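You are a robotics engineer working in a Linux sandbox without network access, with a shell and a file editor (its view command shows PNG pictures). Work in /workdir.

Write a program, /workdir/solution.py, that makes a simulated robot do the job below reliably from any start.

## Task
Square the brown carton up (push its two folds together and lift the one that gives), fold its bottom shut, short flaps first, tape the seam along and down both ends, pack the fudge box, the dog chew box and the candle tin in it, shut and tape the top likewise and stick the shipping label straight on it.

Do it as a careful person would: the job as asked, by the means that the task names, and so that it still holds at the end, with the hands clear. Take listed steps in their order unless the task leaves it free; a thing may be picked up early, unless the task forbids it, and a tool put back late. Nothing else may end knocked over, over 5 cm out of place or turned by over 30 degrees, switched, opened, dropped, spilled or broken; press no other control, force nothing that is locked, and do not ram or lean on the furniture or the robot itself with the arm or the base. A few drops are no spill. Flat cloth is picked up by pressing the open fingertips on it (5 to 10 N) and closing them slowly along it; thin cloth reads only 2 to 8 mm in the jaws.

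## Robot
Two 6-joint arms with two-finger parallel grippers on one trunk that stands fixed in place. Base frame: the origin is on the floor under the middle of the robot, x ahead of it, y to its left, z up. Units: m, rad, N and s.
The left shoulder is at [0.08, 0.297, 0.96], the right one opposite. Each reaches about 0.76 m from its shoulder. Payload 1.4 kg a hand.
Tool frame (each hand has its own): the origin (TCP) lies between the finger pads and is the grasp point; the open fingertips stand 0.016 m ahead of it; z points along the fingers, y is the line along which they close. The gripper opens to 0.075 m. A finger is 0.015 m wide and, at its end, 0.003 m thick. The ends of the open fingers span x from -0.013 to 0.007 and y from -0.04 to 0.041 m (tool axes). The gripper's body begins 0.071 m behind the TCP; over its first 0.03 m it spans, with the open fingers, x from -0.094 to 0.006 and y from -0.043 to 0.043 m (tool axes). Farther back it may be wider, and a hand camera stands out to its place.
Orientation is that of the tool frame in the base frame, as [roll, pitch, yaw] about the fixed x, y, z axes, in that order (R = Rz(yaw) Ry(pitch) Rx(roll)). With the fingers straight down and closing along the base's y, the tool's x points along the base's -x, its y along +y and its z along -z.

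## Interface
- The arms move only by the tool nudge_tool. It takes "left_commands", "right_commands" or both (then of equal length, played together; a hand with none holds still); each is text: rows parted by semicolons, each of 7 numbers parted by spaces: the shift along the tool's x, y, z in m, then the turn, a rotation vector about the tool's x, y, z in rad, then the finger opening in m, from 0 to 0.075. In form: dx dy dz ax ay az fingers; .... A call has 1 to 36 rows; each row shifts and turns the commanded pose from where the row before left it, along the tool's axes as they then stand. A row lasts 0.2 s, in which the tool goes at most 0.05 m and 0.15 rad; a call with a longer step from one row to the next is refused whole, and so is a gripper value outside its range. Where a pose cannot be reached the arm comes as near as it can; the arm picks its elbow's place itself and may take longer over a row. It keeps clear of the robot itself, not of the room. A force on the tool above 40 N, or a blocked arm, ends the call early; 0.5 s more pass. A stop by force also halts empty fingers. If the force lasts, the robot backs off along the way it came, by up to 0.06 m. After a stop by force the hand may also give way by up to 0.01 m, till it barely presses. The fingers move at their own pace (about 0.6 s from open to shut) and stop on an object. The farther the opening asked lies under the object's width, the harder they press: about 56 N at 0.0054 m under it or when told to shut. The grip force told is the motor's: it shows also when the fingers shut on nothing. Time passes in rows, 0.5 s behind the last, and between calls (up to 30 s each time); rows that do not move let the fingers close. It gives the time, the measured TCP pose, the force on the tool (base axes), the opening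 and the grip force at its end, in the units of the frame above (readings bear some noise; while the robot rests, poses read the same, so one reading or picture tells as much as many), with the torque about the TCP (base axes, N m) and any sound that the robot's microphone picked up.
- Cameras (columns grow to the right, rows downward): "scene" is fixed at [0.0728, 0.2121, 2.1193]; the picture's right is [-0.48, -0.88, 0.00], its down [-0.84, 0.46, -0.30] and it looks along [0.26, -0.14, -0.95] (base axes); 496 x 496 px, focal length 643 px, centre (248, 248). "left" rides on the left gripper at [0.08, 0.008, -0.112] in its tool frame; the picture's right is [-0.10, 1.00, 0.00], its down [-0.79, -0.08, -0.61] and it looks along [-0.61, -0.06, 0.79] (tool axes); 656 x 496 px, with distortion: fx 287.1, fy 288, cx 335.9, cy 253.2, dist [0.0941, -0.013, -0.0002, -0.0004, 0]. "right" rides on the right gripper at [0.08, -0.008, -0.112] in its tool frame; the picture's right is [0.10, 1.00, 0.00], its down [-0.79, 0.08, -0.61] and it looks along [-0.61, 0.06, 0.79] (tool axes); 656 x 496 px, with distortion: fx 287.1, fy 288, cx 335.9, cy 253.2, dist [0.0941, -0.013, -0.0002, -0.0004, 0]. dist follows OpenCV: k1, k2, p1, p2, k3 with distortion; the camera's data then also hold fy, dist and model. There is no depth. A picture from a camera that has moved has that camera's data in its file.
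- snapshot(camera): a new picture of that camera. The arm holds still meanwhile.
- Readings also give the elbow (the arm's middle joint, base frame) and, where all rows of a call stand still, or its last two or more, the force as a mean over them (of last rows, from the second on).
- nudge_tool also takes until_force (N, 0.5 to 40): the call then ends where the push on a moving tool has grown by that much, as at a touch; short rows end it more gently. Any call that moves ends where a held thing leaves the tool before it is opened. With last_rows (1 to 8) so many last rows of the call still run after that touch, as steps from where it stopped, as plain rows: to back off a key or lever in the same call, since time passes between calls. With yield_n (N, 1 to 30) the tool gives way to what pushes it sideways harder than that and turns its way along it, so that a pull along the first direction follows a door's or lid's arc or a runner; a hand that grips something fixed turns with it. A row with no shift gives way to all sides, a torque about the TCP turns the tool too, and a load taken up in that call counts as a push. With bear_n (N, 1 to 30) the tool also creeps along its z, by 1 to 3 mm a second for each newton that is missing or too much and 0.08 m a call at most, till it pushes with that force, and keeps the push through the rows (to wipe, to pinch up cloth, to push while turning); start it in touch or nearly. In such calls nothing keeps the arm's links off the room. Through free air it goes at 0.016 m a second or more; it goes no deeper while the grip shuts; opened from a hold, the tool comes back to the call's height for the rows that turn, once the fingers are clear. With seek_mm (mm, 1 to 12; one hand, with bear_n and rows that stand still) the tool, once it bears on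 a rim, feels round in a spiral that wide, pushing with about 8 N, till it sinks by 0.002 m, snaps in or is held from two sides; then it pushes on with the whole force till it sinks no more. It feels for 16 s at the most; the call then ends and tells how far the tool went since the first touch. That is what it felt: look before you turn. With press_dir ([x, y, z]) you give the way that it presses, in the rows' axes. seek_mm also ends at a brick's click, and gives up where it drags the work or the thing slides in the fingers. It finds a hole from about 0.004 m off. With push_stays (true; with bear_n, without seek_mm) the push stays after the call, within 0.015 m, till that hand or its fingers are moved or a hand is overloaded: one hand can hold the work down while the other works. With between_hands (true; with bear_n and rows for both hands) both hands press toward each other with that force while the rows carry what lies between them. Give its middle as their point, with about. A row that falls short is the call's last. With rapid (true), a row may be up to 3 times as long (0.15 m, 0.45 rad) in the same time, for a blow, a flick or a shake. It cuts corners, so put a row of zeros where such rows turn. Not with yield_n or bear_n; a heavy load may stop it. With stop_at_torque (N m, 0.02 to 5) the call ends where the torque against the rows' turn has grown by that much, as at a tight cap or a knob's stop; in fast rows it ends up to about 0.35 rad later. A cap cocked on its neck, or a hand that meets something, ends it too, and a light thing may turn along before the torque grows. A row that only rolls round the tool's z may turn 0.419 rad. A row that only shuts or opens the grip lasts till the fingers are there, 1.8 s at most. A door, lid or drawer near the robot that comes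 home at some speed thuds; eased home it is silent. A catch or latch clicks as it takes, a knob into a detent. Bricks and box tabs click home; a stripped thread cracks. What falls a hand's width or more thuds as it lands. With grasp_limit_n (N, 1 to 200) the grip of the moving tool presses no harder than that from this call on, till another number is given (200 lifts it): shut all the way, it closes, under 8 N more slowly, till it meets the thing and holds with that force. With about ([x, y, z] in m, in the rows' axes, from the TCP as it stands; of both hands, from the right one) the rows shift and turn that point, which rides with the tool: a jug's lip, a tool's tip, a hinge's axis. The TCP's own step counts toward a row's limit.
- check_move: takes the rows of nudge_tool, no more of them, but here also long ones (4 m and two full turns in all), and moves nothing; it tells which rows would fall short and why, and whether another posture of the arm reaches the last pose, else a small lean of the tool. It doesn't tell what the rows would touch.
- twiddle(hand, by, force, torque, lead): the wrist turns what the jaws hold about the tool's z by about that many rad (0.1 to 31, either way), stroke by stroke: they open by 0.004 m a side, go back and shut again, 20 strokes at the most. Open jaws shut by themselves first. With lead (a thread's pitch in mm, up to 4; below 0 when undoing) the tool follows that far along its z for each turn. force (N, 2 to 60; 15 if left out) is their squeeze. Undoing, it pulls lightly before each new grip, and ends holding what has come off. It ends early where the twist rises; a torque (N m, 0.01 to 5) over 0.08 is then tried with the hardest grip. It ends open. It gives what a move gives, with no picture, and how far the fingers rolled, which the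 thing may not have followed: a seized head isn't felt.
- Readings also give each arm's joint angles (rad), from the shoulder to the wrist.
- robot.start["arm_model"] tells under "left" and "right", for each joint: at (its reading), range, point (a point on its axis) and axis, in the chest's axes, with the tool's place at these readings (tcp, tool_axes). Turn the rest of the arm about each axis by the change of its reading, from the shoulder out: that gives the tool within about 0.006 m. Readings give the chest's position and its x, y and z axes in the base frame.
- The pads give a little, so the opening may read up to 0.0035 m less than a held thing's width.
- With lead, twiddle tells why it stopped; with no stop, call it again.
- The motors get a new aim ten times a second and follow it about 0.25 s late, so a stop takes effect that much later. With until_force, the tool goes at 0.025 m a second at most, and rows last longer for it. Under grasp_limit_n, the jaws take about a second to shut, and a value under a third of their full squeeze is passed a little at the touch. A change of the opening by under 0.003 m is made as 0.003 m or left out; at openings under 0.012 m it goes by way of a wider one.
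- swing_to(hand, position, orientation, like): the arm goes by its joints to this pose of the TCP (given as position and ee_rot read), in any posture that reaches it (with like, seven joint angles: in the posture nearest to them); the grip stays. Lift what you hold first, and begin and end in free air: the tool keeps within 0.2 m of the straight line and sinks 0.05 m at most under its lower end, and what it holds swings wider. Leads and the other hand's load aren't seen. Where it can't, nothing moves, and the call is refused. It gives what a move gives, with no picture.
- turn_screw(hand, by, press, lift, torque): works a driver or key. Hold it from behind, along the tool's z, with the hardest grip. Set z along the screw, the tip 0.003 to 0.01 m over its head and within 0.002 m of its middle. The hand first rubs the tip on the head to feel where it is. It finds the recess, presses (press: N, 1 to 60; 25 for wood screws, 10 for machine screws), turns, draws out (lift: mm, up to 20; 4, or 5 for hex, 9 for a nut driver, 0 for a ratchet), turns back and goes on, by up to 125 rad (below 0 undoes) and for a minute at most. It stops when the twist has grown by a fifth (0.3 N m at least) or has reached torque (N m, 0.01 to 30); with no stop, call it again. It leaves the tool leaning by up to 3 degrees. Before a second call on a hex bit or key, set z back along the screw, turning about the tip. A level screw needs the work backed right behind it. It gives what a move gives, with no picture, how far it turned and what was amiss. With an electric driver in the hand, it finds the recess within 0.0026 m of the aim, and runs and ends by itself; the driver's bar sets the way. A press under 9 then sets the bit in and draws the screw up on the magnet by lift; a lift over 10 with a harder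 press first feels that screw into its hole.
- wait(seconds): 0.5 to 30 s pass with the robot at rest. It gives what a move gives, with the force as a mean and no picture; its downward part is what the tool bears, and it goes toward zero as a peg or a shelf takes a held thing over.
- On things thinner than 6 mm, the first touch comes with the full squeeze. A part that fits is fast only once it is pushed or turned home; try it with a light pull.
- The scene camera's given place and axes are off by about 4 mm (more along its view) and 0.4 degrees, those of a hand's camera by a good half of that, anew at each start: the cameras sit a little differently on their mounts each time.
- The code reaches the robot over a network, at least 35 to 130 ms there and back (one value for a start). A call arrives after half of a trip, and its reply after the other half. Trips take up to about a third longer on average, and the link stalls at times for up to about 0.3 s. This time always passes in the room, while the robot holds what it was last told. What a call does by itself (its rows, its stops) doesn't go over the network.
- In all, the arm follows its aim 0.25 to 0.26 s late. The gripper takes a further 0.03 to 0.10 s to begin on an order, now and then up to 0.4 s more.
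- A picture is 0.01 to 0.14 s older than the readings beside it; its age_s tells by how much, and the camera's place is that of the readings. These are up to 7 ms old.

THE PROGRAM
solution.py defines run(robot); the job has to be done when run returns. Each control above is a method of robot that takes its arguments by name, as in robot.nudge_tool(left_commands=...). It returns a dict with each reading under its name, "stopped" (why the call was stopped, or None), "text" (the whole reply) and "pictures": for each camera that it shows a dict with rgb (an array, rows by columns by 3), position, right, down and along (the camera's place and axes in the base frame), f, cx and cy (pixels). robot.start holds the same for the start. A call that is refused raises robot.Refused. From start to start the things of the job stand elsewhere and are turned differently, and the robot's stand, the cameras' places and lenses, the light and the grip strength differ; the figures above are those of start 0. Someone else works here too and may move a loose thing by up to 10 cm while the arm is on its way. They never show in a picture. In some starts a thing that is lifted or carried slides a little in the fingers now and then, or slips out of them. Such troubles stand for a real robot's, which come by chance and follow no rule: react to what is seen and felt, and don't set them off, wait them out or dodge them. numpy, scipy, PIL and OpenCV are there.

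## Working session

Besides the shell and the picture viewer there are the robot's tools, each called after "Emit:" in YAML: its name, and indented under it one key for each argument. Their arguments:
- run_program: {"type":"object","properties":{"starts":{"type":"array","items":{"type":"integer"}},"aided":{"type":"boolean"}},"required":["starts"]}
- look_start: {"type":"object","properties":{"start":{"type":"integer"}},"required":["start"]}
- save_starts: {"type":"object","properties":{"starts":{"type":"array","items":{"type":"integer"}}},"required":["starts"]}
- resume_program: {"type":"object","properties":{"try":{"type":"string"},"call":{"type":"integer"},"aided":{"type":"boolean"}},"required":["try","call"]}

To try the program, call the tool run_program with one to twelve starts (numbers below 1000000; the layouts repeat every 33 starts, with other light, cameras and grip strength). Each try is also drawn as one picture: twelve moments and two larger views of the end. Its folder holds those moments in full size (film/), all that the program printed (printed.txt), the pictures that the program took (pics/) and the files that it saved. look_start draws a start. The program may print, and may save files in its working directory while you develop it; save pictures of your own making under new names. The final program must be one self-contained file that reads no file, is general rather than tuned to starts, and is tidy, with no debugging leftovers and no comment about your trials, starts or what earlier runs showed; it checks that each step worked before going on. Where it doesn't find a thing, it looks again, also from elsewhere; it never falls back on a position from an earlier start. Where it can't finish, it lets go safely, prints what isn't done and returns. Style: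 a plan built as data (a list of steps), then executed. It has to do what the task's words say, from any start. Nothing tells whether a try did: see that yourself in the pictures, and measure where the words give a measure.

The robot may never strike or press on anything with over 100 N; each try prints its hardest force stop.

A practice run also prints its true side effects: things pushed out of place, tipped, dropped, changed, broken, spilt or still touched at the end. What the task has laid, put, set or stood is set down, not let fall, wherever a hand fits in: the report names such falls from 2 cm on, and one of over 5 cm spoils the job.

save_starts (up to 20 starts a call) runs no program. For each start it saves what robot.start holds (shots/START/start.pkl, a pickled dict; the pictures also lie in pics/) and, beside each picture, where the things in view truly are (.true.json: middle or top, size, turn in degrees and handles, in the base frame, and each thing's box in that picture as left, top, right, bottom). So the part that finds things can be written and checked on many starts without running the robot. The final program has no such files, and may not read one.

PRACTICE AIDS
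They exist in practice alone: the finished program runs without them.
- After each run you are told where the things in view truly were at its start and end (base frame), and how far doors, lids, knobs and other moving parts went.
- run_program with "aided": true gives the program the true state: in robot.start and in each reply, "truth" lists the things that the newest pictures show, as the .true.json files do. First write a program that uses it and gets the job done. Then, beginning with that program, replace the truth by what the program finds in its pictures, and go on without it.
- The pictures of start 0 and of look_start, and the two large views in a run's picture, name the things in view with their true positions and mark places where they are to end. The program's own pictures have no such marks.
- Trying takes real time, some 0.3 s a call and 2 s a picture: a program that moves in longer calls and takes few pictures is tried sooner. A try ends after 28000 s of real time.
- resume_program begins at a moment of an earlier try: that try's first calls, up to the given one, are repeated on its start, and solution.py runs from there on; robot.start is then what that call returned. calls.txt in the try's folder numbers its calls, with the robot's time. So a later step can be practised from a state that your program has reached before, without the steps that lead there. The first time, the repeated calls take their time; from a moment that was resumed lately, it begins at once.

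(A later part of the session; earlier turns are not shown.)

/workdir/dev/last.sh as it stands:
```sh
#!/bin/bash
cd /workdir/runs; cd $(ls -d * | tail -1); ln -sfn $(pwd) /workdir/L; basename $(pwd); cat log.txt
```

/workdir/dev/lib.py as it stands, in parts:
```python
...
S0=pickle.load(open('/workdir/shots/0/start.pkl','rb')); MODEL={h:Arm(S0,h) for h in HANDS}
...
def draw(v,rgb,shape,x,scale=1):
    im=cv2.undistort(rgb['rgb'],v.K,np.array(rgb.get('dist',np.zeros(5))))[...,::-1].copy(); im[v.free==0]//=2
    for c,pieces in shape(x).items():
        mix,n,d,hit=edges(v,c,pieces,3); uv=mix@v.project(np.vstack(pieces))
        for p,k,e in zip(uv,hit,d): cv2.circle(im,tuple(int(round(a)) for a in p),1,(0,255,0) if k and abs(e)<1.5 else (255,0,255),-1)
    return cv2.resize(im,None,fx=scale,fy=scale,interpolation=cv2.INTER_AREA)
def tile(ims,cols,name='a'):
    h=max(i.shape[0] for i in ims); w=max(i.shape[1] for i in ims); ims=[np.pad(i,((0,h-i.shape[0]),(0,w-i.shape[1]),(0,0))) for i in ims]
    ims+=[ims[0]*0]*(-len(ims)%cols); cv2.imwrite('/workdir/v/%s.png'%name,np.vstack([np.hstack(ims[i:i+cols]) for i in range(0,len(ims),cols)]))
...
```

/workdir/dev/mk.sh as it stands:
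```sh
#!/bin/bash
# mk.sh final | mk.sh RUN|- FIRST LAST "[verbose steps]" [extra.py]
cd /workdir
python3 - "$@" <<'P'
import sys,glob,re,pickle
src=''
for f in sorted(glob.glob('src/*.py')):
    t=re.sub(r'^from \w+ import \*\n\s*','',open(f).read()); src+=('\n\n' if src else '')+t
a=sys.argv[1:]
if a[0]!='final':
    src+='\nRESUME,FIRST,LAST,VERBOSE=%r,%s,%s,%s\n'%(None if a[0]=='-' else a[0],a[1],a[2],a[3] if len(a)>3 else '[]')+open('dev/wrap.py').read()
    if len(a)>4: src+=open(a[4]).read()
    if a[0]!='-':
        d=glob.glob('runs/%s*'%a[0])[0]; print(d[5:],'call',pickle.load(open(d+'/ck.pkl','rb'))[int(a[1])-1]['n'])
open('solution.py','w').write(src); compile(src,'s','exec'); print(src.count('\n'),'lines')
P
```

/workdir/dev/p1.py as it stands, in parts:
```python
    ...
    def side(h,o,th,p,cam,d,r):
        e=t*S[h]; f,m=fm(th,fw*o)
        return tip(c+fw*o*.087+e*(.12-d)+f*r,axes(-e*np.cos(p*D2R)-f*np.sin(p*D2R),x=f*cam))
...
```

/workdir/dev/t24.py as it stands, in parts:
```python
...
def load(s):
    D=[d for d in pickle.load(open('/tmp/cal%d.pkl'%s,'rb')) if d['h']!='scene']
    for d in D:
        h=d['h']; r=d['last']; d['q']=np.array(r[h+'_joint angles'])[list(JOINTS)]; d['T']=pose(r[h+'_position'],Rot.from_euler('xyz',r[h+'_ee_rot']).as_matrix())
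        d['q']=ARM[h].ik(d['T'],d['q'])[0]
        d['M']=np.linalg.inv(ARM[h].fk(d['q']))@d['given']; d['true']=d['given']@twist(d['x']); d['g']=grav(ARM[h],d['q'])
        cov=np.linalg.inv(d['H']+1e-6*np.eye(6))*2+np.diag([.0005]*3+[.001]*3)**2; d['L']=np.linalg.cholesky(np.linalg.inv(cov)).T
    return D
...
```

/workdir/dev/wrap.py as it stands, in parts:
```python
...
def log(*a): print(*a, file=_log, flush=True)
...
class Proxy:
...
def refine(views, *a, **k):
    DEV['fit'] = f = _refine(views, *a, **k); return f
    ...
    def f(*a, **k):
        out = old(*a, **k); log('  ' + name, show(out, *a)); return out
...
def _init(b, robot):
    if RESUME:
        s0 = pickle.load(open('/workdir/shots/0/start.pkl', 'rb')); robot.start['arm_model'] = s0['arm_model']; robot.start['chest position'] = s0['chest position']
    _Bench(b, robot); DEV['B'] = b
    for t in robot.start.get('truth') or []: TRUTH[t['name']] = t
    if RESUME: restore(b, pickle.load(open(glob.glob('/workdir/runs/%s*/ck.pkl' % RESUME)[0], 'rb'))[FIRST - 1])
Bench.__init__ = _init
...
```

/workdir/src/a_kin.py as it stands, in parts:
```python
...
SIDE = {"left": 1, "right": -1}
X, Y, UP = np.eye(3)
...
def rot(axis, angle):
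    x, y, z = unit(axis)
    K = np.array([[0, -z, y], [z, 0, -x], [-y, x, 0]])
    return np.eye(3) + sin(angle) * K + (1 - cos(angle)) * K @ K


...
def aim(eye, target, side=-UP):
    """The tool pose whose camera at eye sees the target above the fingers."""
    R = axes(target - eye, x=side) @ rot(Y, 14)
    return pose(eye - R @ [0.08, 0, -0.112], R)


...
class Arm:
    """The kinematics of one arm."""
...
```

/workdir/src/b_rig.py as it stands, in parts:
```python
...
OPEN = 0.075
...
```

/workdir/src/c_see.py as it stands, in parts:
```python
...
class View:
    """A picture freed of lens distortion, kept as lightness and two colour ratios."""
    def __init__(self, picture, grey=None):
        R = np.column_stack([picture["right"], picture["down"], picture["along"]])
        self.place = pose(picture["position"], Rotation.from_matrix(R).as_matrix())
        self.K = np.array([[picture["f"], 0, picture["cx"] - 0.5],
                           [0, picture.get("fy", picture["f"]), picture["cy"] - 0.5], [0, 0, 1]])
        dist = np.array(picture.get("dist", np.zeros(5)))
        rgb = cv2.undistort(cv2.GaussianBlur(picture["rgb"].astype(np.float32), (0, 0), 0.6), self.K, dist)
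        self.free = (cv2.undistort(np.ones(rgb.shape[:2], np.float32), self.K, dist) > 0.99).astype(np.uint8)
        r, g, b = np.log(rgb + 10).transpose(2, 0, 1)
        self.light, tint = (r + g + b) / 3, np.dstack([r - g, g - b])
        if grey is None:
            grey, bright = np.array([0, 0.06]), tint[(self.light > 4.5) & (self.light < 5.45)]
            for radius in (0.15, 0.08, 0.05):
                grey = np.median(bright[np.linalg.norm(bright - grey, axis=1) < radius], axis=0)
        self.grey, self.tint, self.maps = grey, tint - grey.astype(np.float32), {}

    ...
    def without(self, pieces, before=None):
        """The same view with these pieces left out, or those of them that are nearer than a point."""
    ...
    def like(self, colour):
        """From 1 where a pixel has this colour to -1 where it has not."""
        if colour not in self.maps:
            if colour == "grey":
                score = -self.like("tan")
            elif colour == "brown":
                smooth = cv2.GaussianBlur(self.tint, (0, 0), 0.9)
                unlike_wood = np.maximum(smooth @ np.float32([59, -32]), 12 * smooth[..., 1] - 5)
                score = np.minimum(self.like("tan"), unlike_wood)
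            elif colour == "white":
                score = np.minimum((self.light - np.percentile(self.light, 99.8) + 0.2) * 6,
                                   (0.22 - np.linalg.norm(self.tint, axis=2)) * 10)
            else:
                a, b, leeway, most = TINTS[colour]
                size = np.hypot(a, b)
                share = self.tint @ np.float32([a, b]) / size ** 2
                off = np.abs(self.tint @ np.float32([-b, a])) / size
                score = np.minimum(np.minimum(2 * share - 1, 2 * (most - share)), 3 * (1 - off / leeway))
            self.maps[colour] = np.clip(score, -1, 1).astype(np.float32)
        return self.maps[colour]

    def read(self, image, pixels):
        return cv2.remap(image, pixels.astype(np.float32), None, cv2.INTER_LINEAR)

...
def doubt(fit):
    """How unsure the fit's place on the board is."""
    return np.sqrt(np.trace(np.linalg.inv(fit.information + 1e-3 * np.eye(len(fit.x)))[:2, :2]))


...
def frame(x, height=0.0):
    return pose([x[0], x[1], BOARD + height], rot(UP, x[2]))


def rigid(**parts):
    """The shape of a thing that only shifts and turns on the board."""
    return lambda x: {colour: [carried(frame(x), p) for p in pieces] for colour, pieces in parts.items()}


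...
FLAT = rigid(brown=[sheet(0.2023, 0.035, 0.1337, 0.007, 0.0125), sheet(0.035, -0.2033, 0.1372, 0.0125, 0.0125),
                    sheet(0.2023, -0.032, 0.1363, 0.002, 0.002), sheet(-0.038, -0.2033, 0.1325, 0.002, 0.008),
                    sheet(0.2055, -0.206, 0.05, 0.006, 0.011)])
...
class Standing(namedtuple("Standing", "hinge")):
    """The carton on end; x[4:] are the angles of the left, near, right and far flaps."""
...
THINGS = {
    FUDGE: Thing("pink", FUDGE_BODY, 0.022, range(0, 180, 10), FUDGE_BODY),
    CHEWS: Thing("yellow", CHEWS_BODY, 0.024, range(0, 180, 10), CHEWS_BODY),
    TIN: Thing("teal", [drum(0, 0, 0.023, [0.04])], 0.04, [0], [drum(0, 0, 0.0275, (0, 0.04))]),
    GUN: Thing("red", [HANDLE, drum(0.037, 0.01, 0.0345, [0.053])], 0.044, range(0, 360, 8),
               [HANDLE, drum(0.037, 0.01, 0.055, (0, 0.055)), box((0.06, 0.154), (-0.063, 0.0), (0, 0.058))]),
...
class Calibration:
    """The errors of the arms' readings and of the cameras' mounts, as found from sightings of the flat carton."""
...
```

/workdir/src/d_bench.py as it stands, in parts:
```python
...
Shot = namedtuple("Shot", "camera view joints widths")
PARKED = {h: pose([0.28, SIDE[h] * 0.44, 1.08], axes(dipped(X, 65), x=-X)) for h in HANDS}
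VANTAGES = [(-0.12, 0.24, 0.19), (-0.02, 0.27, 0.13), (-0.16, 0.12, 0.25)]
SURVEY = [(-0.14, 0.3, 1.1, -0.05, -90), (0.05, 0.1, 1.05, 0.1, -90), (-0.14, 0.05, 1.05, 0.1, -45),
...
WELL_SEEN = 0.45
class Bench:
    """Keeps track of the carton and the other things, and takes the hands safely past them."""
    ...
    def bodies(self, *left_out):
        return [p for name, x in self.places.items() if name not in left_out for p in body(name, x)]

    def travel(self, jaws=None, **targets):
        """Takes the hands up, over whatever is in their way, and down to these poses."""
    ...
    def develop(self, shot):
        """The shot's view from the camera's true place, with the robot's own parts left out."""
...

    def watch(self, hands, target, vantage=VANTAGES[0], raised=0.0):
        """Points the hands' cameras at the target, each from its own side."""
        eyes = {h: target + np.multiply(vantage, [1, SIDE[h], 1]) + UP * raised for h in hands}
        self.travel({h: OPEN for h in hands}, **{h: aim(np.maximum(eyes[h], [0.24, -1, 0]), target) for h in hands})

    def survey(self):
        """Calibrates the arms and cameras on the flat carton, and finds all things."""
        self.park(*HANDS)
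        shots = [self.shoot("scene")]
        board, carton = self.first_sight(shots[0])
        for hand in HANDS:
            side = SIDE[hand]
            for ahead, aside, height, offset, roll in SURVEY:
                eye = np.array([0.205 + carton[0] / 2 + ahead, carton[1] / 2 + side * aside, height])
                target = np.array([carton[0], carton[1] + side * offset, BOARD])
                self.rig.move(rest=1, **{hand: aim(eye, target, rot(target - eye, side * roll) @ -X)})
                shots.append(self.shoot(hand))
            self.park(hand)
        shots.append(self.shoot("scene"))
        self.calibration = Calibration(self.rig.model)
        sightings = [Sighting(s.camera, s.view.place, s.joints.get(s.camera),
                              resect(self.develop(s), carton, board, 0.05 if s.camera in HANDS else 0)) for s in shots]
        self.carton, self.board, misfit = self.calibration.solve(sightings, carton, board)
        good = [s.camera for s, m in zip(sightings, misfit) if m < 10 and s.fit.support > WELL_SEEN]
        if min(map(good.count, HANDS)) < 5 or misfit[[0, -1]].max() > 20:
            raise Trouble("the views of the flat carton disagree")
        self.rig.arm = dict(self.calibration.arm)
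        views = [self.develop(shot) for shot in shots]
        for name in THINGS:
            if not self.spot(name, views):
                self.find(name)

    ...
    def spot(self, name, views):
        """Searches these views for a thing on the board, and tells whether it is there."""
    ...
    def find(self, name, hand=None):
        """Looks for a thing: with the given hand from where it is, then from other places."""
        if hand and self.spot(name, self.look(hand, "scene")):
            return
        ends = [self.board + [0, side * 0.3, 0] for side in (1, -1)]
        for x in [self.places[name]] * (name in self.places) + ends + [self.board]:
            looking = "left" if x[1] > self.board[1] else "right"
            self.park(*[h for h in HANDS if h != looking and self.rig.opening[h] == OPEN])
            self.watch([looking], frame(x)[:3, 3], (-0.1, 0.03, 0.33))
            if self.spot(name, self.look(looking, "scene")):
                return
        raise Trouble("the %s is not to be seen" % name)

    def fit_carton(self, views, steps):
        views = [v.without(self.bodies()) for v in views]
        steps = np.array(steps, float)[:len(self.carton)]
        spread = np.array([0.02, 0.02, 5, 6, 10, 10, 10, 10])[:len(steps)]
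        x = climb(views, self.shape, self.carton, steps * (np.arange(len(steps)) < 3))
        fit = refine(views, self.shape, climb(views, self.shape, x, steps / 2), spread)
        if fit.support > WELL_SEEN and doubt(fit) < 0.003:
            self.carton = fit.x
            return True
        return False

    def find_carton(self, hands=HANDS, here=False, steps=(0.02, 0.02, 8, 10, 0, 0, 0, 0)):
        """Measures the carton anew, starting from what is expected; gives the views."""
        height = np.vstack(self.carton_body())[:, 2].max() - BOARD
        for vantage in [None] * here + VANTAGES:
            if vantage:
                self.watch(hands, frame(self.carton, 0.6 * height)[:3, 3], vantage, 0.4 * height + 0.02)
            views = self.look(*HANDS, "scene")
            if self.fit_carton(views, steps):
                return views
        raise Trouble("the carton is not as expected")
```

```bash
cd /workdir; dev/last.sh
```

```text
081_start11
== 0 calibrate and find the things
  calib 422,-91,0 447,-88,0 mis 2,3,3,3,3,3,2,3,5,4,3,3,2,2 sup 9,9,9,7,9,7,9,9,6,7,8,8,9,9 gauge -3,-1,0
ne 1516, in perform
    step.action(bench, *step.arguments)
    ~~~~~~~~~~~^^^^^^^^^^^^^^^^^^^^^^^^
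  File "solution.py", line 750, in survey
    if not self.spot(name, views):
           ~~~~~~~~~^^^^^^^^^^^^^
  File "solution.py", line 1579, in <lambda>
    old = getattr(cls, name); setattr(cls, name, lambda self, *a, **k: f(old, self, *a, **k))
                                                                       ~^^^^^^^^^^^^^^^^^^^^
  File "solution.py", line 1595, in _
    record(b, 'thing', views, name); ok = old(b, name, views, *a); f = DEV['fit']; t = TRUTH.get('red tape gun' if name == GUN else name); e = []
                                          ~~~^^^^^^^^^^^^^^^^^^^^
  File "solution.py", line 773, in spot
    for centre, reach in [(self.places[name], 0.13)] * (name in self.places) + [(self.board, 0.5)]:
                           ~~~~~~~~~~~^^^^^^
KeyError: 'fudge box'
```

```bash
cd /workdir; wc -l src/*; python3 - <<'P'
s=open('src/d_bench.py').read()
s=s.replace('''        for centre, reach in [(self.places[name], 0.13)] * (name in self.places) + [(self.board, 0.5)]:
''','''        for centre, reach in ((self.places.get(name), 0.13), (self.board, 0.5)):
            if centre is None:
                continue
''')
s=s.replace('''        for x in [self.places[name]] * (name in self.places) + ends + [self.board]:
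''','''        for x in [self.places.get(name, self.board)] + ends + [self.board]:
''')
open('src/d_bench.py','w').write(s)
P
cat >> dev/lib.py <<'E'
class NoRobot:
    start=S0; n=0
def replay(run,k):
    D=glob.glob('/workdir/runs/%s*'%run)[0]; L=pickle.load(open(D+'/looks.pkl','rb'))[k]; d=L['state']; b=Bench(NoRobot())
    def arms(X):
        out={h:Arm.__new__(Arm) for h in X}
        for h in X: vars(out[h]).update(X[h])
        return out
    b.rig.model,b.rig.arm=arms(d['model']),arms(d['arm']); b.calibration=Calibration(b.rig.model); b.calibration.arm=arms(d['carm']); b.calibration.mount=d['mount']
    vars(b.rig).update(d['rig']); vars(b).update(d['bench']); b.shape={'flat':FLAT,'lying':lying}.get(d['shape']) or Standing(d['shape']); V=[]
    for m in L['views']:
        pic=dict(m['pic'],rgb=cv2.imread('%s/%03d%s.png'%(D,m['n'],m['cam'][0]))[...,::-1].copy())
        v=b.develop(Shot(m['cam'],View(pic,b.grey[m['cam']]),m['joints'],m['widths'])); v.pic=pic; V.append(v)
    b.truth=d['truth']; b.G=d['G']
    return b,V,L
def show(b,V,shape=None,x=None,scale=.7,cols=3):
    return [draw(v.without(b.bodies()) if shape is None else v,v.pic,shape or b.shape,b.carton if x is None else x,scale) for v in V]
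E
cat > dev/t41.py <<'E'
from lib import *
b,V,L=replay('081',0)
for n in THINGS:
    t=time.time(); print(n,b.spot(n,V),b.places.get(n,0)*np.array([1000,1000,1]),'%.1f'%(time.time()-t))
E
cd dev; python3 t41.py
```

```text
  218 src/a_kin.py
  111 src/b_rig.py
  323 src/c_see.py
  164 src/d_bench.py
  266 src/e_carton.py
  217 src/f_goods.py
  185 src/g_tape.py
   47 src/h_plan.py
 1531 total
fudge box True [306.2 237.7  94.1] 0.4
dog chew box True [412.6 234.7  36.9] 0.3
candle tin True [ 314.4 -355.2    0. ] 0.2
tape gun True [ 439.  -465.1    9.4] 0.5
shipping label True [541.  261.9   0.6] 0.4
```

```bash
cd /workdir; dev/mk.sh - 0 8 "[2,4,5,6,7]"
```

```text
1657 lines
```

Emit:
run_program:
  starts: [11]
  aided: true

```text
start 11: the program ran to its end; ended at 151 s after 86 calls; force stops 0; side effects: none; picture: runs/082_start11/film.png
truly, at the start (base frame, m): brown carton middle [0.425, -0.005, 0.75], turned -90.0 degrees; fudge box middle [0.31, 0.24, 0.766], turned -86.0 degrees; brown carton inside top [0.38, -0.005, 0.836], turned -90.0 degrees; dog chew box middle [0.418, 0.236, 0.768], turned -146.0 degrees; candle tin middle [0.315, -0.355, 0.768], turned -90.0 degrees; shipping label middle [0.545, 0.26, 0.823], turned -90.0 degrees; brown carton left bottom flap middle [0.335, 0.03, 0.757], turned to 0.0 degrees (shut 90.0, open 0.0); brown carton back bottom flap middle [0.331, -0.175, 0.76], turned to 0.0 degrees (shut 90.0, open 0.0); brown carton front bottom flap middle [0.331, -0.005, 0.75], turned to 0.0 degrees (shut 90.0, open 0.0); brown carton left wall middle [0.425, 0.03, 0.757], turned to 2.0 degrees (shut 90.0, open 0.0); label feeder middle [0.571, 0.26, 0.785], turned -90.0 degrees; brown carton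 right bottom flap middle [0.335, -0.21, 0.753], turned to -0.0 degrees (shut 90.0, open 0.0); brown carton back wall middle [0.425, -0.175, 0.76], turned to 178.0 degrees (shut 90.0, open 0.0); brown carton left top flap middle [0.515, 0.03, 0.757], turned to 0.0 degrees (shut 90.0, open 0.0); grey packing board middle [0.45, -0.09, 0.744], turned -90.0 degrees; brown carton right wall middle [0.425, -0.21, 0.753], turned to 2.0 degrees (shut 90.0, open 0.0)
truly, at the end (base frame, m): brown carton middle [0.344, -0.071, 0.884], turned -90.0 degrees; fudge box middle [0.31, 0.24, 0.766], turned -86.0 degrees; brown carton inside top [0.431, -0.071, 0.929], turned -90.0 degrees; dog chew box middle [0.412, 0.27, 0.768], turned -174.0 degrees; candle tin middle [0.315, -0.355, 0.768], turned -90.0 degrees; shipping label middle [0.545, 0.26, 0.823], turned -90.0 degrees; brown carton front bottom flap middle [0.344, -0.071, 0.978], turned to 0.2 degrees (shut 90.0, open 0.0); brown carton right bottom flap middle [0.432, -0.156, 0.953], turned to 60.3 degrees (shut 90.0, open 0.0); brown carton left bottom flap middle [0.43, 0.014, 0.955], turned to 57.3 degrees (shut 90.0, open 0.0); brown carton back bottom flap middle [0.517, -0.072, 0.978], turned to 0.8 degrees (shut 90.0, open 0.0); brown carton right wall middle [0.432, -0.194, 0.884], turned to 89.2 degrees (shut 90.0, open 0.0); brown carton left wall middle [0.43, 0.05, 0.884], turned to 89.2 degrees (shut 90.0, open 0.0); brown carton back wall middle [0.518, -0.072, 0.884], turned to 90.8 degrees (shut 90.0, open 0.0); brown carton front top flap middle [0.345, -0.071, 0.791], turned to 0.6 degrees (shut 90.0, open 0.0); brown carton right top flap middle [0.431, -0.194, 0.795], turned to -0.0 degrees (shut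 90.0, open 0.0); brown carton left top flap middle [0.43, 0.05, 0.795], turned to 0.0 degrees (shut 90.0, open 0.0)
truly, parts that move: brown carton left bottom flap turns from 90 (shut) to 0 (open) degrees: 0 at the start, 0 to 111.4 on the way, 57.3 at the end; brown carton back bottom flap turns from 90 (shut) to 0 (open) degrees: 0 at the start, -7.5 to 11.4 on the way, 0.8 at the end; brown carton front bottom flap turns from 90 (shut) to 0 (open) degrees: 0 at the start, 0 to 0.2 on the way, 0.2 at the end; brown carton left wall turns from 90 (shut) to 0 (open) degrees: 2 at the start, 2 to 134.2 on the way, 89.2 at the end; brown carton right bottom flap turns from 90 (shut) to 0 (open) degrees: -0 at the start, -0 to 116.7 on the way, 60.3 at the end; brown carton back wall turns from 90 (shut) to 0 (open) degrees: 178 at the start, 45.8 to 178 on the way, 90.8 at the end; brown carton left top flap turns from 90 (shut) to 0 (open) degrees: 0 at the start, 0 to 0 on the way, 0 at the end; brown carton right wall turns from 90 (shut) to 0 (open) degrees: 2 at the start, 2 to 134.2 on the way, 89.2 at the end
Stopped, since the carton is not as expected. Not done: fold the short bottom flaps; fold the long bottom flaps; turn the carton for taping; tape the bottom; turn the carton back; turn the carton over; pack the fudge box; pack the dog chew box; pack the candle tin; fold the short top flaps; fold the long top flaps; turn the carton for taping; tape the top; put the tape gun back; stick the label on; clear the hands.
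```

```bash
cd /workdir; dev/last.sh
```

```text
082_start11
== 0 calibrate and find the things
  calib 422,-91,0 447,-88,0 mis 2,2,3,3,3,3,2,3,6,4,3,3,2,2 sup 9,9,9,7,9,8,9,9,5,7,8,8,8,9 gauge -3,-1,0
  #0 fud 305,238,94 s0.83 d0.4 err 0,0,0
  #1 dog 412,235,36 s0.70 d0.5 err -1,0,2
  #2 can 314,-355,0 s0.78 d0.5 err 1,1,0
  #3 tap 439,-465,9 s0.74 d0.5 err 1,2,-1
  #4 shi 540,262,1 s0.70 d0.8 err 0,2,0
   29 END t50 cpu6 C[425,-5,750 y-90 t0] G[439,-466,777 y10 t0] L[545,260,823 y-90 t0] Fu[310,240,766 y-86 t0] Do[418,236,768 y-146 t0] Ti[315,-355,768 y-90 t0] bb=0 fb=0 lb=0 rb=0 bt=0 ft=0 lt=0 rt=0 W=2
== 1 make room
  #5 dog 414,236,34 s0.99 d0.3 err 0,1,0
  #6 dog 408,271,6 s0.90 d0.3 err 1,3,0
  carry dog chew box 405,272,6
   39 END t68 cpu1 Do[412,270,768 y-174 t0]
== 2 square the carton up
   40 travel |l e2,2,4 w0 |r e0,-2,2 w0
  #7 carton 420,-92,0 s0.66 d0.4 err -2,-1,0
   44 square |l e3,0,5 w0 |r e4,-2,4 w0
   45 square C[425,-8,750 y-90 t0] |l e6,14,5 w0 |r e7,-25,4 w0
   46 square C[419,-11,751 y-93 t1] W=94 |r e-4,-14,3 w0
   47 square C[415,-9,751 y-90 t1] |l e-1,5,-7 w0
   48 square C[479,-105,751 y-90 t1] W=95 |l e-2,10,-7 w0 |r e-1,-6,0 w0
   49 overbe C[481,-109,751 y-91 t0] |l e2,6,-4 w0 |r e0,-6,-2 w0
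   50 overbe C[483,-123,757 y-90 t3] W=134 |r e1,-15,1 w0
   52 overbe C[483,-119,750 y-90 t0] ft=1 W=91 |r e4,0,0 w0
   53 overbe |l e1,-1,-3 w0
   54 travel |l e0,0,1 w75 |r e2,-1,-4 w75
  #8 carton 480,-114,1,88 s0.59 d1.0 err 0,6,1,-3
   57 END t109 cpu1
== 3 set the walls square
   57 END t109 cpu0
== 4 stand the carton bottom up
   58 travel |l e0,-3,1 w75 |r e1,-1,-2 w60
   59 stand_ |r e1,-3,-3 w60
   60 stand_ C[482,-119,751 y-90 t1] bb=-1 |r e0,-3,-8 w25
   61 stand_ C[443,-106,791 y-90 t18] bb=-8 W=90 |r e0,-4,-8 w3
   62 stand_ C[273,-78,890 y-90 t69] bb=-7 W=89 |r e-2,-1,-4 w3
   63 stand_ C[350,-78,884 y-90 t90] bb=11 bt=2 W=91 |r e-11,0,6 w3
   64 stand_ C[344,-78,884 y-90 t90] bb=1 bt=1 |r e-3,1,8 w40
   65 stand_ |r e0,-2,-3 w40
   66 travel |l e-3,0,0 w75 |r e3,-3,-6 w75
  #9 carton 427,-73,0,90,3,2,-1,-3 s0.46 d1.0 err 2,4,0,-2,3,2,-1,-4
   69 END t131 cpu1
== 5 fold the short bottom flaps
   70 travel |l e-1,-4,2 w60 |r e1,-2,2 w60
   71 fold_s |l e2,-2,1 w60 |r e-1,-2,1 w60
   72 fold_s C[344,-71,884 y-90 t90] lb=51 rb=59 W=89 |l e1,15,7 w60 |r e5,-16,1 w60
   73 fold_s lb=111 rb=117 |l e6,-10,19 w60 |r e1,9,11 w60
   74 fold_s lb=57 rb=60 |l e2,-1,-5 w60 |r e1,1,0 w60
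   75 travel |l e2,-2,-4 w75 |r e2,-3,-5 w75
  #10 carton FAIL 427,-68,0,89,65,4,65,-3 s0.45 d1.0 err 1,6,0,0,8,4,5,-4
   79 travel |l e-2,-1,1 w75 |r e0,0,1 w75
  #11 carton FAIL 427,-68,0,84,60,0,65,-3 s0.38 d0.7 err 1,6,0,-6,3,0,4,-4
   83 travel |l e1,8,-1 w75 |r e1,-8,-4 w74
  #12 carton FAIL 426,-73,0,90,65,4,65,-3 s0.43 d0.8 err 1,0,0,1,8,4,5,-4
  TROUBLE the carton is not as expected
   86 END t150 cpu1
```

```bash
cd /workdir; cat > dev/t42.py <<'E'
from lib import *
ims=[]
for k in eval(sys.argv[2]):
    b,V,L=replay(sys.argv[1],k); FIT=[]
    import d_bench
    def rf(*a,**kw): f=refine(*a,**kw); FIT.append(f); return f
    d_bench.refine=rf
    if L['kind']=='carton':
        ok=b.fit_carton(V,*L['arg']); f=FIT[-1]; ims+=show(b,V,x=f.x,scale=float(sys.argv[3]) if len(sys.argv)>3 else .7)
    elif L['kind']=='thing':
        n=L['arg']; ok=b.spot(n,V); f=FIT[-1]; ims+=show(b,V[-3:],rigid(**{THINGS[n].colour:THINGS[n].pieces}),f.x)
    print(k,ok,f.x*np.r_[1000,1000,np.ones(len(f.x)-2)],'%.2f'%f.support)
tile(ims,3)
E
cd dev; python3 t42.py 082 [8,9,10]
```

```text
8 True [ 480.  -114.1    0.8   88.2] 0.59
9 True [427.3 -73.1  -0.2  89.5   3.4   1.7  -1.   -3.1] 0.46
10 False [427.2 -67.8  -0.1  88.9  65.    3.8  65.   -2.8] 0.45
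```

View /workdir/v/a.png

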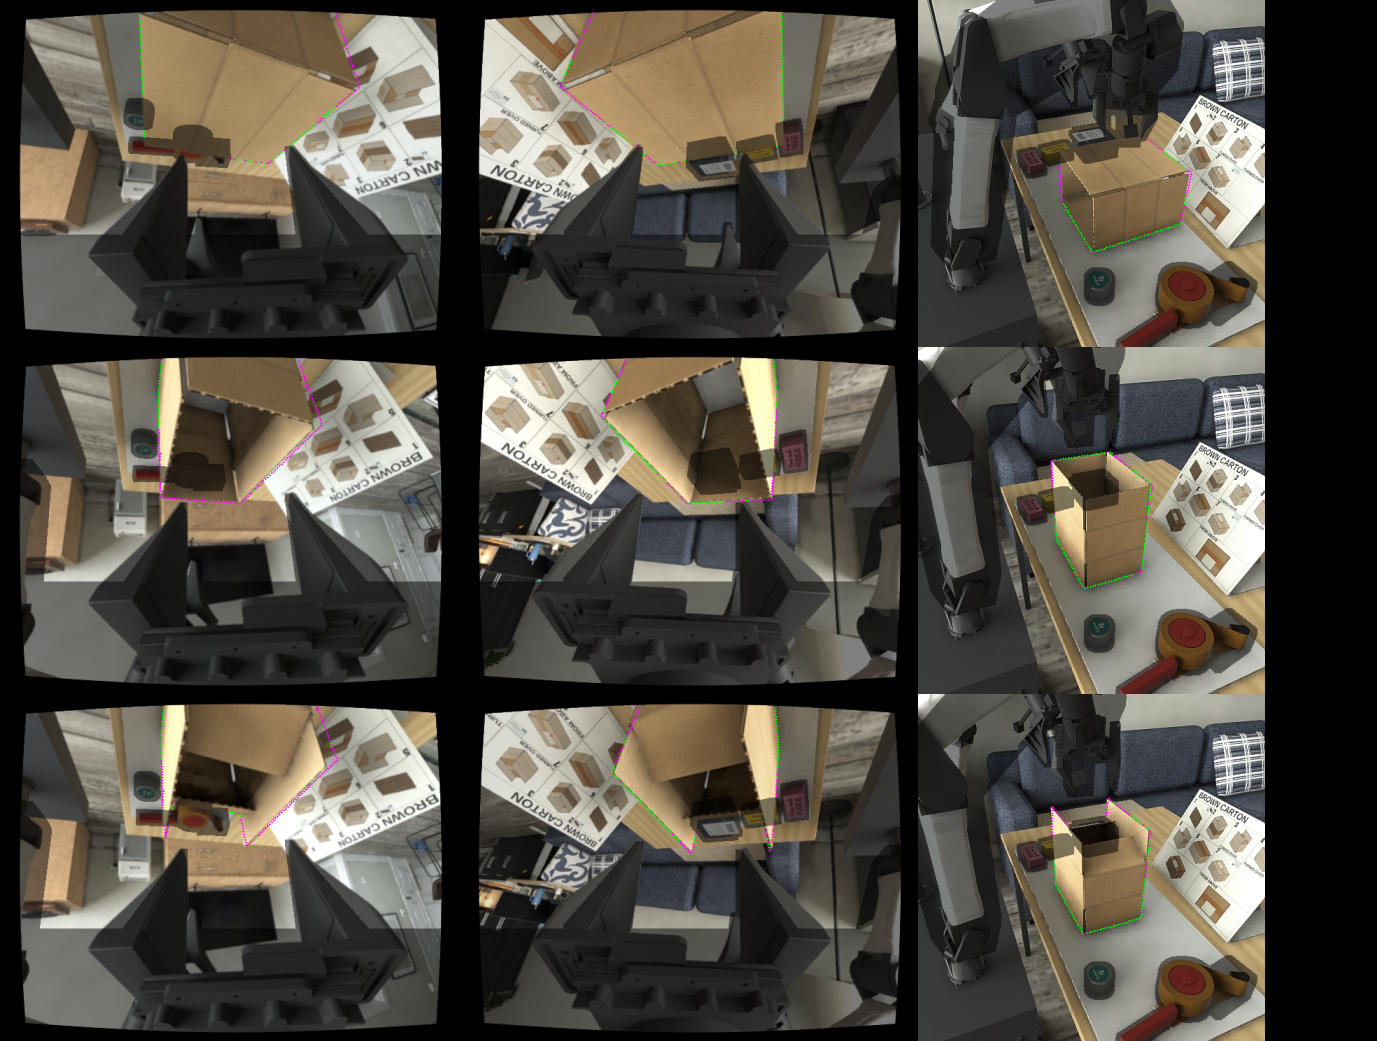

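```bash
cd /workdir; cat > dev/t43.py <<'E'
from lib import *
ims=[]
for k in (8,10):
    b,V,L=replay('082',k)
    for v in V:
        m=v.like('brown'); im=cv2.cvtColor(((m+1)*127).astype(np.uint8),cv2.COLOR_GRAY2BGR)[:340]; ims.append(cv2.resize(im,None,fx=.7,fy=.7,interpolation=cv2.INTER_AREA))
tile(ims,3)
v=V[0]; rgb=cv2.undistort(v.pic['rgb'],v.K,np.array(v.pic['dist']))
for n,(x,y) in dict(over=(420,110),over2=(243,70),card=(350,50),dark=(320,125),wood=(440,25),wood2=(180,120),wood3=(310,195),cab=(330,225),leaf=(520,150)).items(): print(n,rgb[y-2:y+3,x-2:x+3].mean((0,1)),v.tint[y-2:y+3,x-2:x+3].mean((0,1))*100)
print(v.grey*100)
E
cd dev; python3 t43.py
```

```text
over [178.  154.  115.5] [15.2 23.9]
over2 [254.8 252.  201.2] [ 2.5 18.8]
card [128.9 104.7  71.7] [20.5 31. ]
dark [40.6 32.8 21. ] [18.4 29.5]
wood [142.8 117.9  85.4] [19.2 26.6]
wood2 [115.4 100.3  75.2] [14.1 23.1]
wood3 [142.7 125.6  94.5] [12.9 22.3]
cab [169.7 138.8 102.3] [20.3 25.4]
leaf [219.4 220.8 209.3] [0.8 2.3]
[-1.4  2.8]
```

View /workdir/v/a.png

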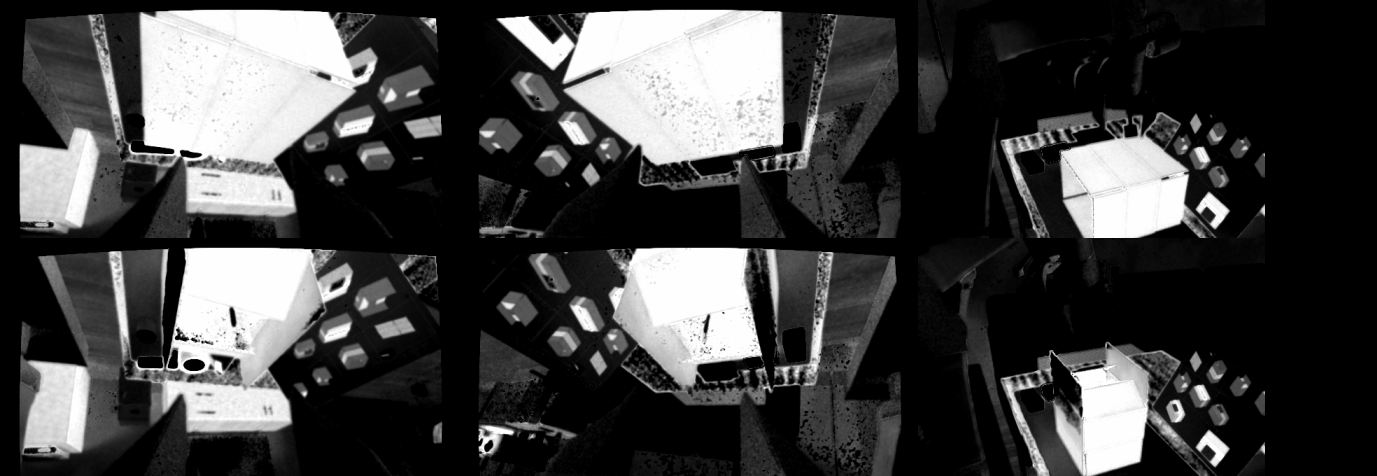

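```bash
cd /workdir; python3 - <<'P'
s=open('src/d_bench.py').read()
s=s.replace("VANTAGES = [(-0.12, 0.24, 0.19), (-0.02, 0.27, 0.13), (-0.16, 0.12, 0.25)]","VANTAGES = [(-0.08, 0.35, 0.3), (-0.16, 0.26, 0.34), (0.0, 0.3, 0.26)]")
a=s.index('    def watch('); b=s.index('    def survey(')
s=s[:a]+'''    def watch(self, hands, target, vantage, turn=0.0):
        """Points the hands' cameras at the target, each from its own side."""
        eyes = {h: target + rot(UP, turn) @ np.multiply(vantage, [1, SIDE[h], 1]) for h in hands}
        self.travel({h: OPEN for h in hands}, **{h: aim(np.maximum(eyes[h], [0.24, -1, 0]), target) for h in hands})

'''+s[b:]
s=s.replace("self.watch(hands, frame(self.carton, 0.6 * height)[:3, 3], vantage, 0.4 * height + 0.02)","self.watch(hands, frame(self.carton, 0.01)[:3, 3], vantage + UP * 0.35 * height, self.carton[2] / 2)")
s=s.replace('''        if fit.support > WELL_SEEN and doubt(fit) < 0.003:
            self.carton = fit.x''','''        if fit.support > 0.33 and doubt(fit) < 0.003:
            self.carton = fit.x''')
open('src/d_bench.py','w').write(s)
s=open('src/c_see.py').read()
s=s.replace('''                score = np.minimum(self.like("tan"), unlike_wood)
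''','''                glaring = np.where(self.glare, 16 * smooth[..., 1] - 1.5, -1)
                score = np.maximum(np.minimum(self.like("tan"), unlike_wood), glaring)
''')
s=s.replace('''        r, g, b = np.log(rgb + 10).transpose(2, 0, 1)
''','''        self.glare = rgb[..., 0] > 243
        r, g, b = np.log(rgb + 10).transpose(2, 0, 1)
''')
open('src/c_see.py','w').write(s)
P
cd dev; python3 t42.py 082 [8,9,10,11,12]; python3 mock.py [11,12,5,9]; cd ..; dev/mk.sh 082 5 9 "[6,7,8]"
```

```text
8 True [ 480.  -114.1    0.8   88.2] 0.59
9 True [427.8 -73.4  -0.3  90.    3.6   5.9  -1.1  -2.9] 0.51
10 True [427.5 -67.7   0.1  89.   65.    3.9  65.3  -2.5] 0.48
11 True [426.3 -79.9   0.2  91.7  55.9   0.8  49.8  -3.3] 0.42
12 True [426.7 -72.9  -0.2  89.9  65.    3.6  64.9  -3. ] 0.49
11 b [450 -90] calls 262 rows 2596 pics 94 t9 ['dog 34', 'tap 9', 'tap 9'] fold_short_flaps: r lean 8 | fold_long_flaps: r lean 8 | slide: l lean 10, r lean 11 | slide.watch: r lean 25 | tape_seam.watch: r lean 23 | pack: l-carton 1 | pack.watch: l lean 27 | stick_label.watch: r lean 20
12 b [ 550 -168] calls 268 rows 2659 pics 98 t11 ['fud 70', 'dog 25', 'tap 9', 'tap 9'] fold_short_flaps: r lean 9 | fold_long_flaps: r lean 11 | slide: l lean 11, r lean 12 | slide.watch: r lean 27 | tape_seam.watch: r lean 25 | tape_seam.take_gun: r lean 4 | pack: l-carton 2 | pack.watch: l lean 28, r lean 15 | stick_label.watch: l lean 26, r lean 22
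5 b [404 -28] calls 263 rows 2647 pics 94 t9 ['dog 99', 'tap 11', 'tap 11'] fold_short_flaps: r lean 8 | fold_long_flaps: r lean 7 | slide: l lean 9, r lean 10 | slide.watch: r lean 25 | tape_seam.watch: r lean 23 | pack: l-carton 1 | pack.watch: l lean 27 | stick_label: l lean 5 | stick_label.watch: r lean 20
9 b [499  30] calls 274 rows 2746 pics 102 t11 ['fud 78', 'dog 109', 'can 75', 'tap 44', 'tap 44'] square_up: r lean 5 | fold_short_flaps: r lean 8 | fold_long_flaps: r lean 8 | slide: l lean 10, r lean 11 | slide.watch: r lean 25 | tape_seam.watch: r lean 23 | pack: l-carton 1 | pack.watch: l lean 27 | stick_label.watch: l lean 15, r lean 20
082_start11 call 69
1659 lines
```

Emit:
resume_program:
  try: "082_start11"
  call: 69
  aided: true

```text
start 11: the program ran to its end; ended at 145 s after 9 calls; force stops 0; side effects: none; picture: runs/083_start11/film.png
truly, at the start (base frame, m): brown carton middle [0.425, -0.005, 0.75], turned -90.0 degrees; fudge box middle [0.31, 0.24, 0.766], turned -86.0 degrees; brown carton inside top [0.38, -0.005, 0.836], turned -90.0 degrees; dog chew box middle [0.418, 0.236, 0.768], turned -146.0 degrees; candle tin middle [0.315, -0.355, 0.768], turned -90.0 degrees; shipping label middle [0.545, 0.26, 0.823], turned -90.0 degrees; brown carton left bottom flap middle [0.335, 0.03, 0.757], turned to 0.0 degrees (shut 90.0, open 0.0); brown carton back bottom flap middle [0.331, -0.175, 0.76], turned to 0.0 degrees (shut 90.0, open 0.0); brown carton front bottom flap middle [0.331, -0.005, 0.75], turned to 0.0 degrees (shut 90.0, open 0.0); brown carton left wall middle [0.425, 0.03, 0.757], turned to 2.0 degrees (shut 90.0, open 0.0); label feeder middle [0.571, 0.26, 0.785], turned -90.0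 degrees; brown carton right bottom flap middle [0.335, -0.21, 0.753], turned to -0.0 degrees (shut 90.0, open 0.0); brown carton back wall middle [0.425, -0.175, 0.76], turned to 178.0 degrees (shut 90.0, open 0.0); brown carton left top flap middle [0.515, 0.03, 0.757], turned to 0.0 degrees (shut 90.0, open 0.0); grey packing board middle [0.45, -0.09, 0.744], turned -90.0 degrees; brown carton right wall middle [0.425, -0.21, 0.753], turned to 2.0 degrees (shut 90.0, open 0.0)
truly, at the end (base frame, m): brown carton middle [0.344, -0.07, 0.884], turned -90.0 degrees; fudge box middle [0.31, 0.24, 0.766], turned -86.0 degrees; dog chew box middle [0.412, 0.27, 0.768], turned -174.0 degrees; candle tin middle [0.315, -0.355, 0.768], turned -90.0 degrees; brown carton left bottom flap middle [0.43, 0.014, 0.955], turned to 57.0 degrees (shut 90.0, open 0.0); brown carton right bottom flap middle [0.432, -0.156, 0.953], turned to 60.3 degrees (shut 90.0, open 0.0); brown carton left wall middle [0.43, 0.051, 0.884], turned to 89.0 degrees (shut 90.0, open 0.0); brown carton right wall middle [0.432, -0.193, 0.884], turned to 89.0 degrees (shut 90.0, open 0.0); brown carton front bottom flap middle [0.344, -0.07, 0.978], turned to 0.2 degrees (shut 90.0, open 0.0); brown carton back bottom flap middle [0.517, -0.072, 0.978], turned to 0.8 degrees (shut 90.0, open 0.0); brown carton right top flap middle [0.432, -0.193, 0.795], turned to -0.0 degrees (shut 90.0, open 0.0); brown carton left top flap middle [0.43, 0.051, 0.795], turned to 0.0 degrees (shut 90.0, open 0.0); brown carton back wall middle [0.518, -0.072, 0.884], turned to 91.0 degrees (shut 90.0, open 0.0); red tape gun middle [0.439, -0.466, 0.777], turned 10.0 degrees; label feeder middle [0.571, 0.26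, 0.785], turned -90.0 degrees; brown carton front top flap middle [0.345, -0.07, 0.791], turned to 0.5 degrees (shut 90.0, open 0.0)
truly, parts that move: brown carton left bottom flap turns from 90 (shut) to 0 (open) degrees: 0 at the start, 0 to 111 on the way, 57 at the end; brown carton back bottom flap turns from 90 (shut) to 0 (open) degrees: 0 at the start, -7.5 to 11.4 on the way, 0.8 at the end; brown carton front bottom flap turns from 90 (shut) to 0 (open) degrees: 0 at the start, 0 to 0.2 on the way, 0.2 at the end; brown carton left wall turns from 90 (shut) to 0 (open) degrees: 2 at the start, 2 to 134.2 on the way, 89 at the end; brown carton right bottom flap turns from 90 (shut) to 0 (open) degrees: -0 at the start, -0 to 116.9 on the way, 60.3 at the end; brown carton back wall turns from 90 (shut) to 0 (open) degrees: 178 at the start, 45.8 to 178 on the way, 91 at the end; brown carton left top flap turns from 90 (shut) to 0 (open) degrees: 0 at the start, 0 to 0 on the way, 0 at the end; brown carton right wall turns from 90 (shut) to 0 (open) degrees: 2 at the start, 2 to 134.2 on the way, 89 at the end
Stopped, since a short flap is still up. Not done: fold the short bottom flaps; fold the long bottom flaps; turn the carton for taping; tape the bottom; turn the carton back; turn the carton over; pack the fudge box; pack the dog chew box; pack the candle tin; fold the short top flaps; fold the long top flaps; turn the carton for taping; tape the top; put the tape gun back; stick the label on; clear the hands.
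```

```bash
cd /workdir; dev/last.sh
```

```text
083_start11
== 5 fold the short bottom flaps
  #0 carton 428,-74,1,89,61,2,0,-2 s0.44 d0.5 err 3,-1,0,0,4,1,-60,-2
  TROUBLE a short flap is still up
   78 END t145 cpu1 C[344,-70,884 y-90 t90] G[439,-466,777 y10 t0] L[545,260,823 y-90 t0] Fu[310,240,766 y-86 t0] Do[412,270,768 y-174 t0] Ti[315,-355,768 y-90 t0] bb=1 fb=0 lb=57 rb=60 bt=1 ft=0 lt=0 rt=0 W=89
```

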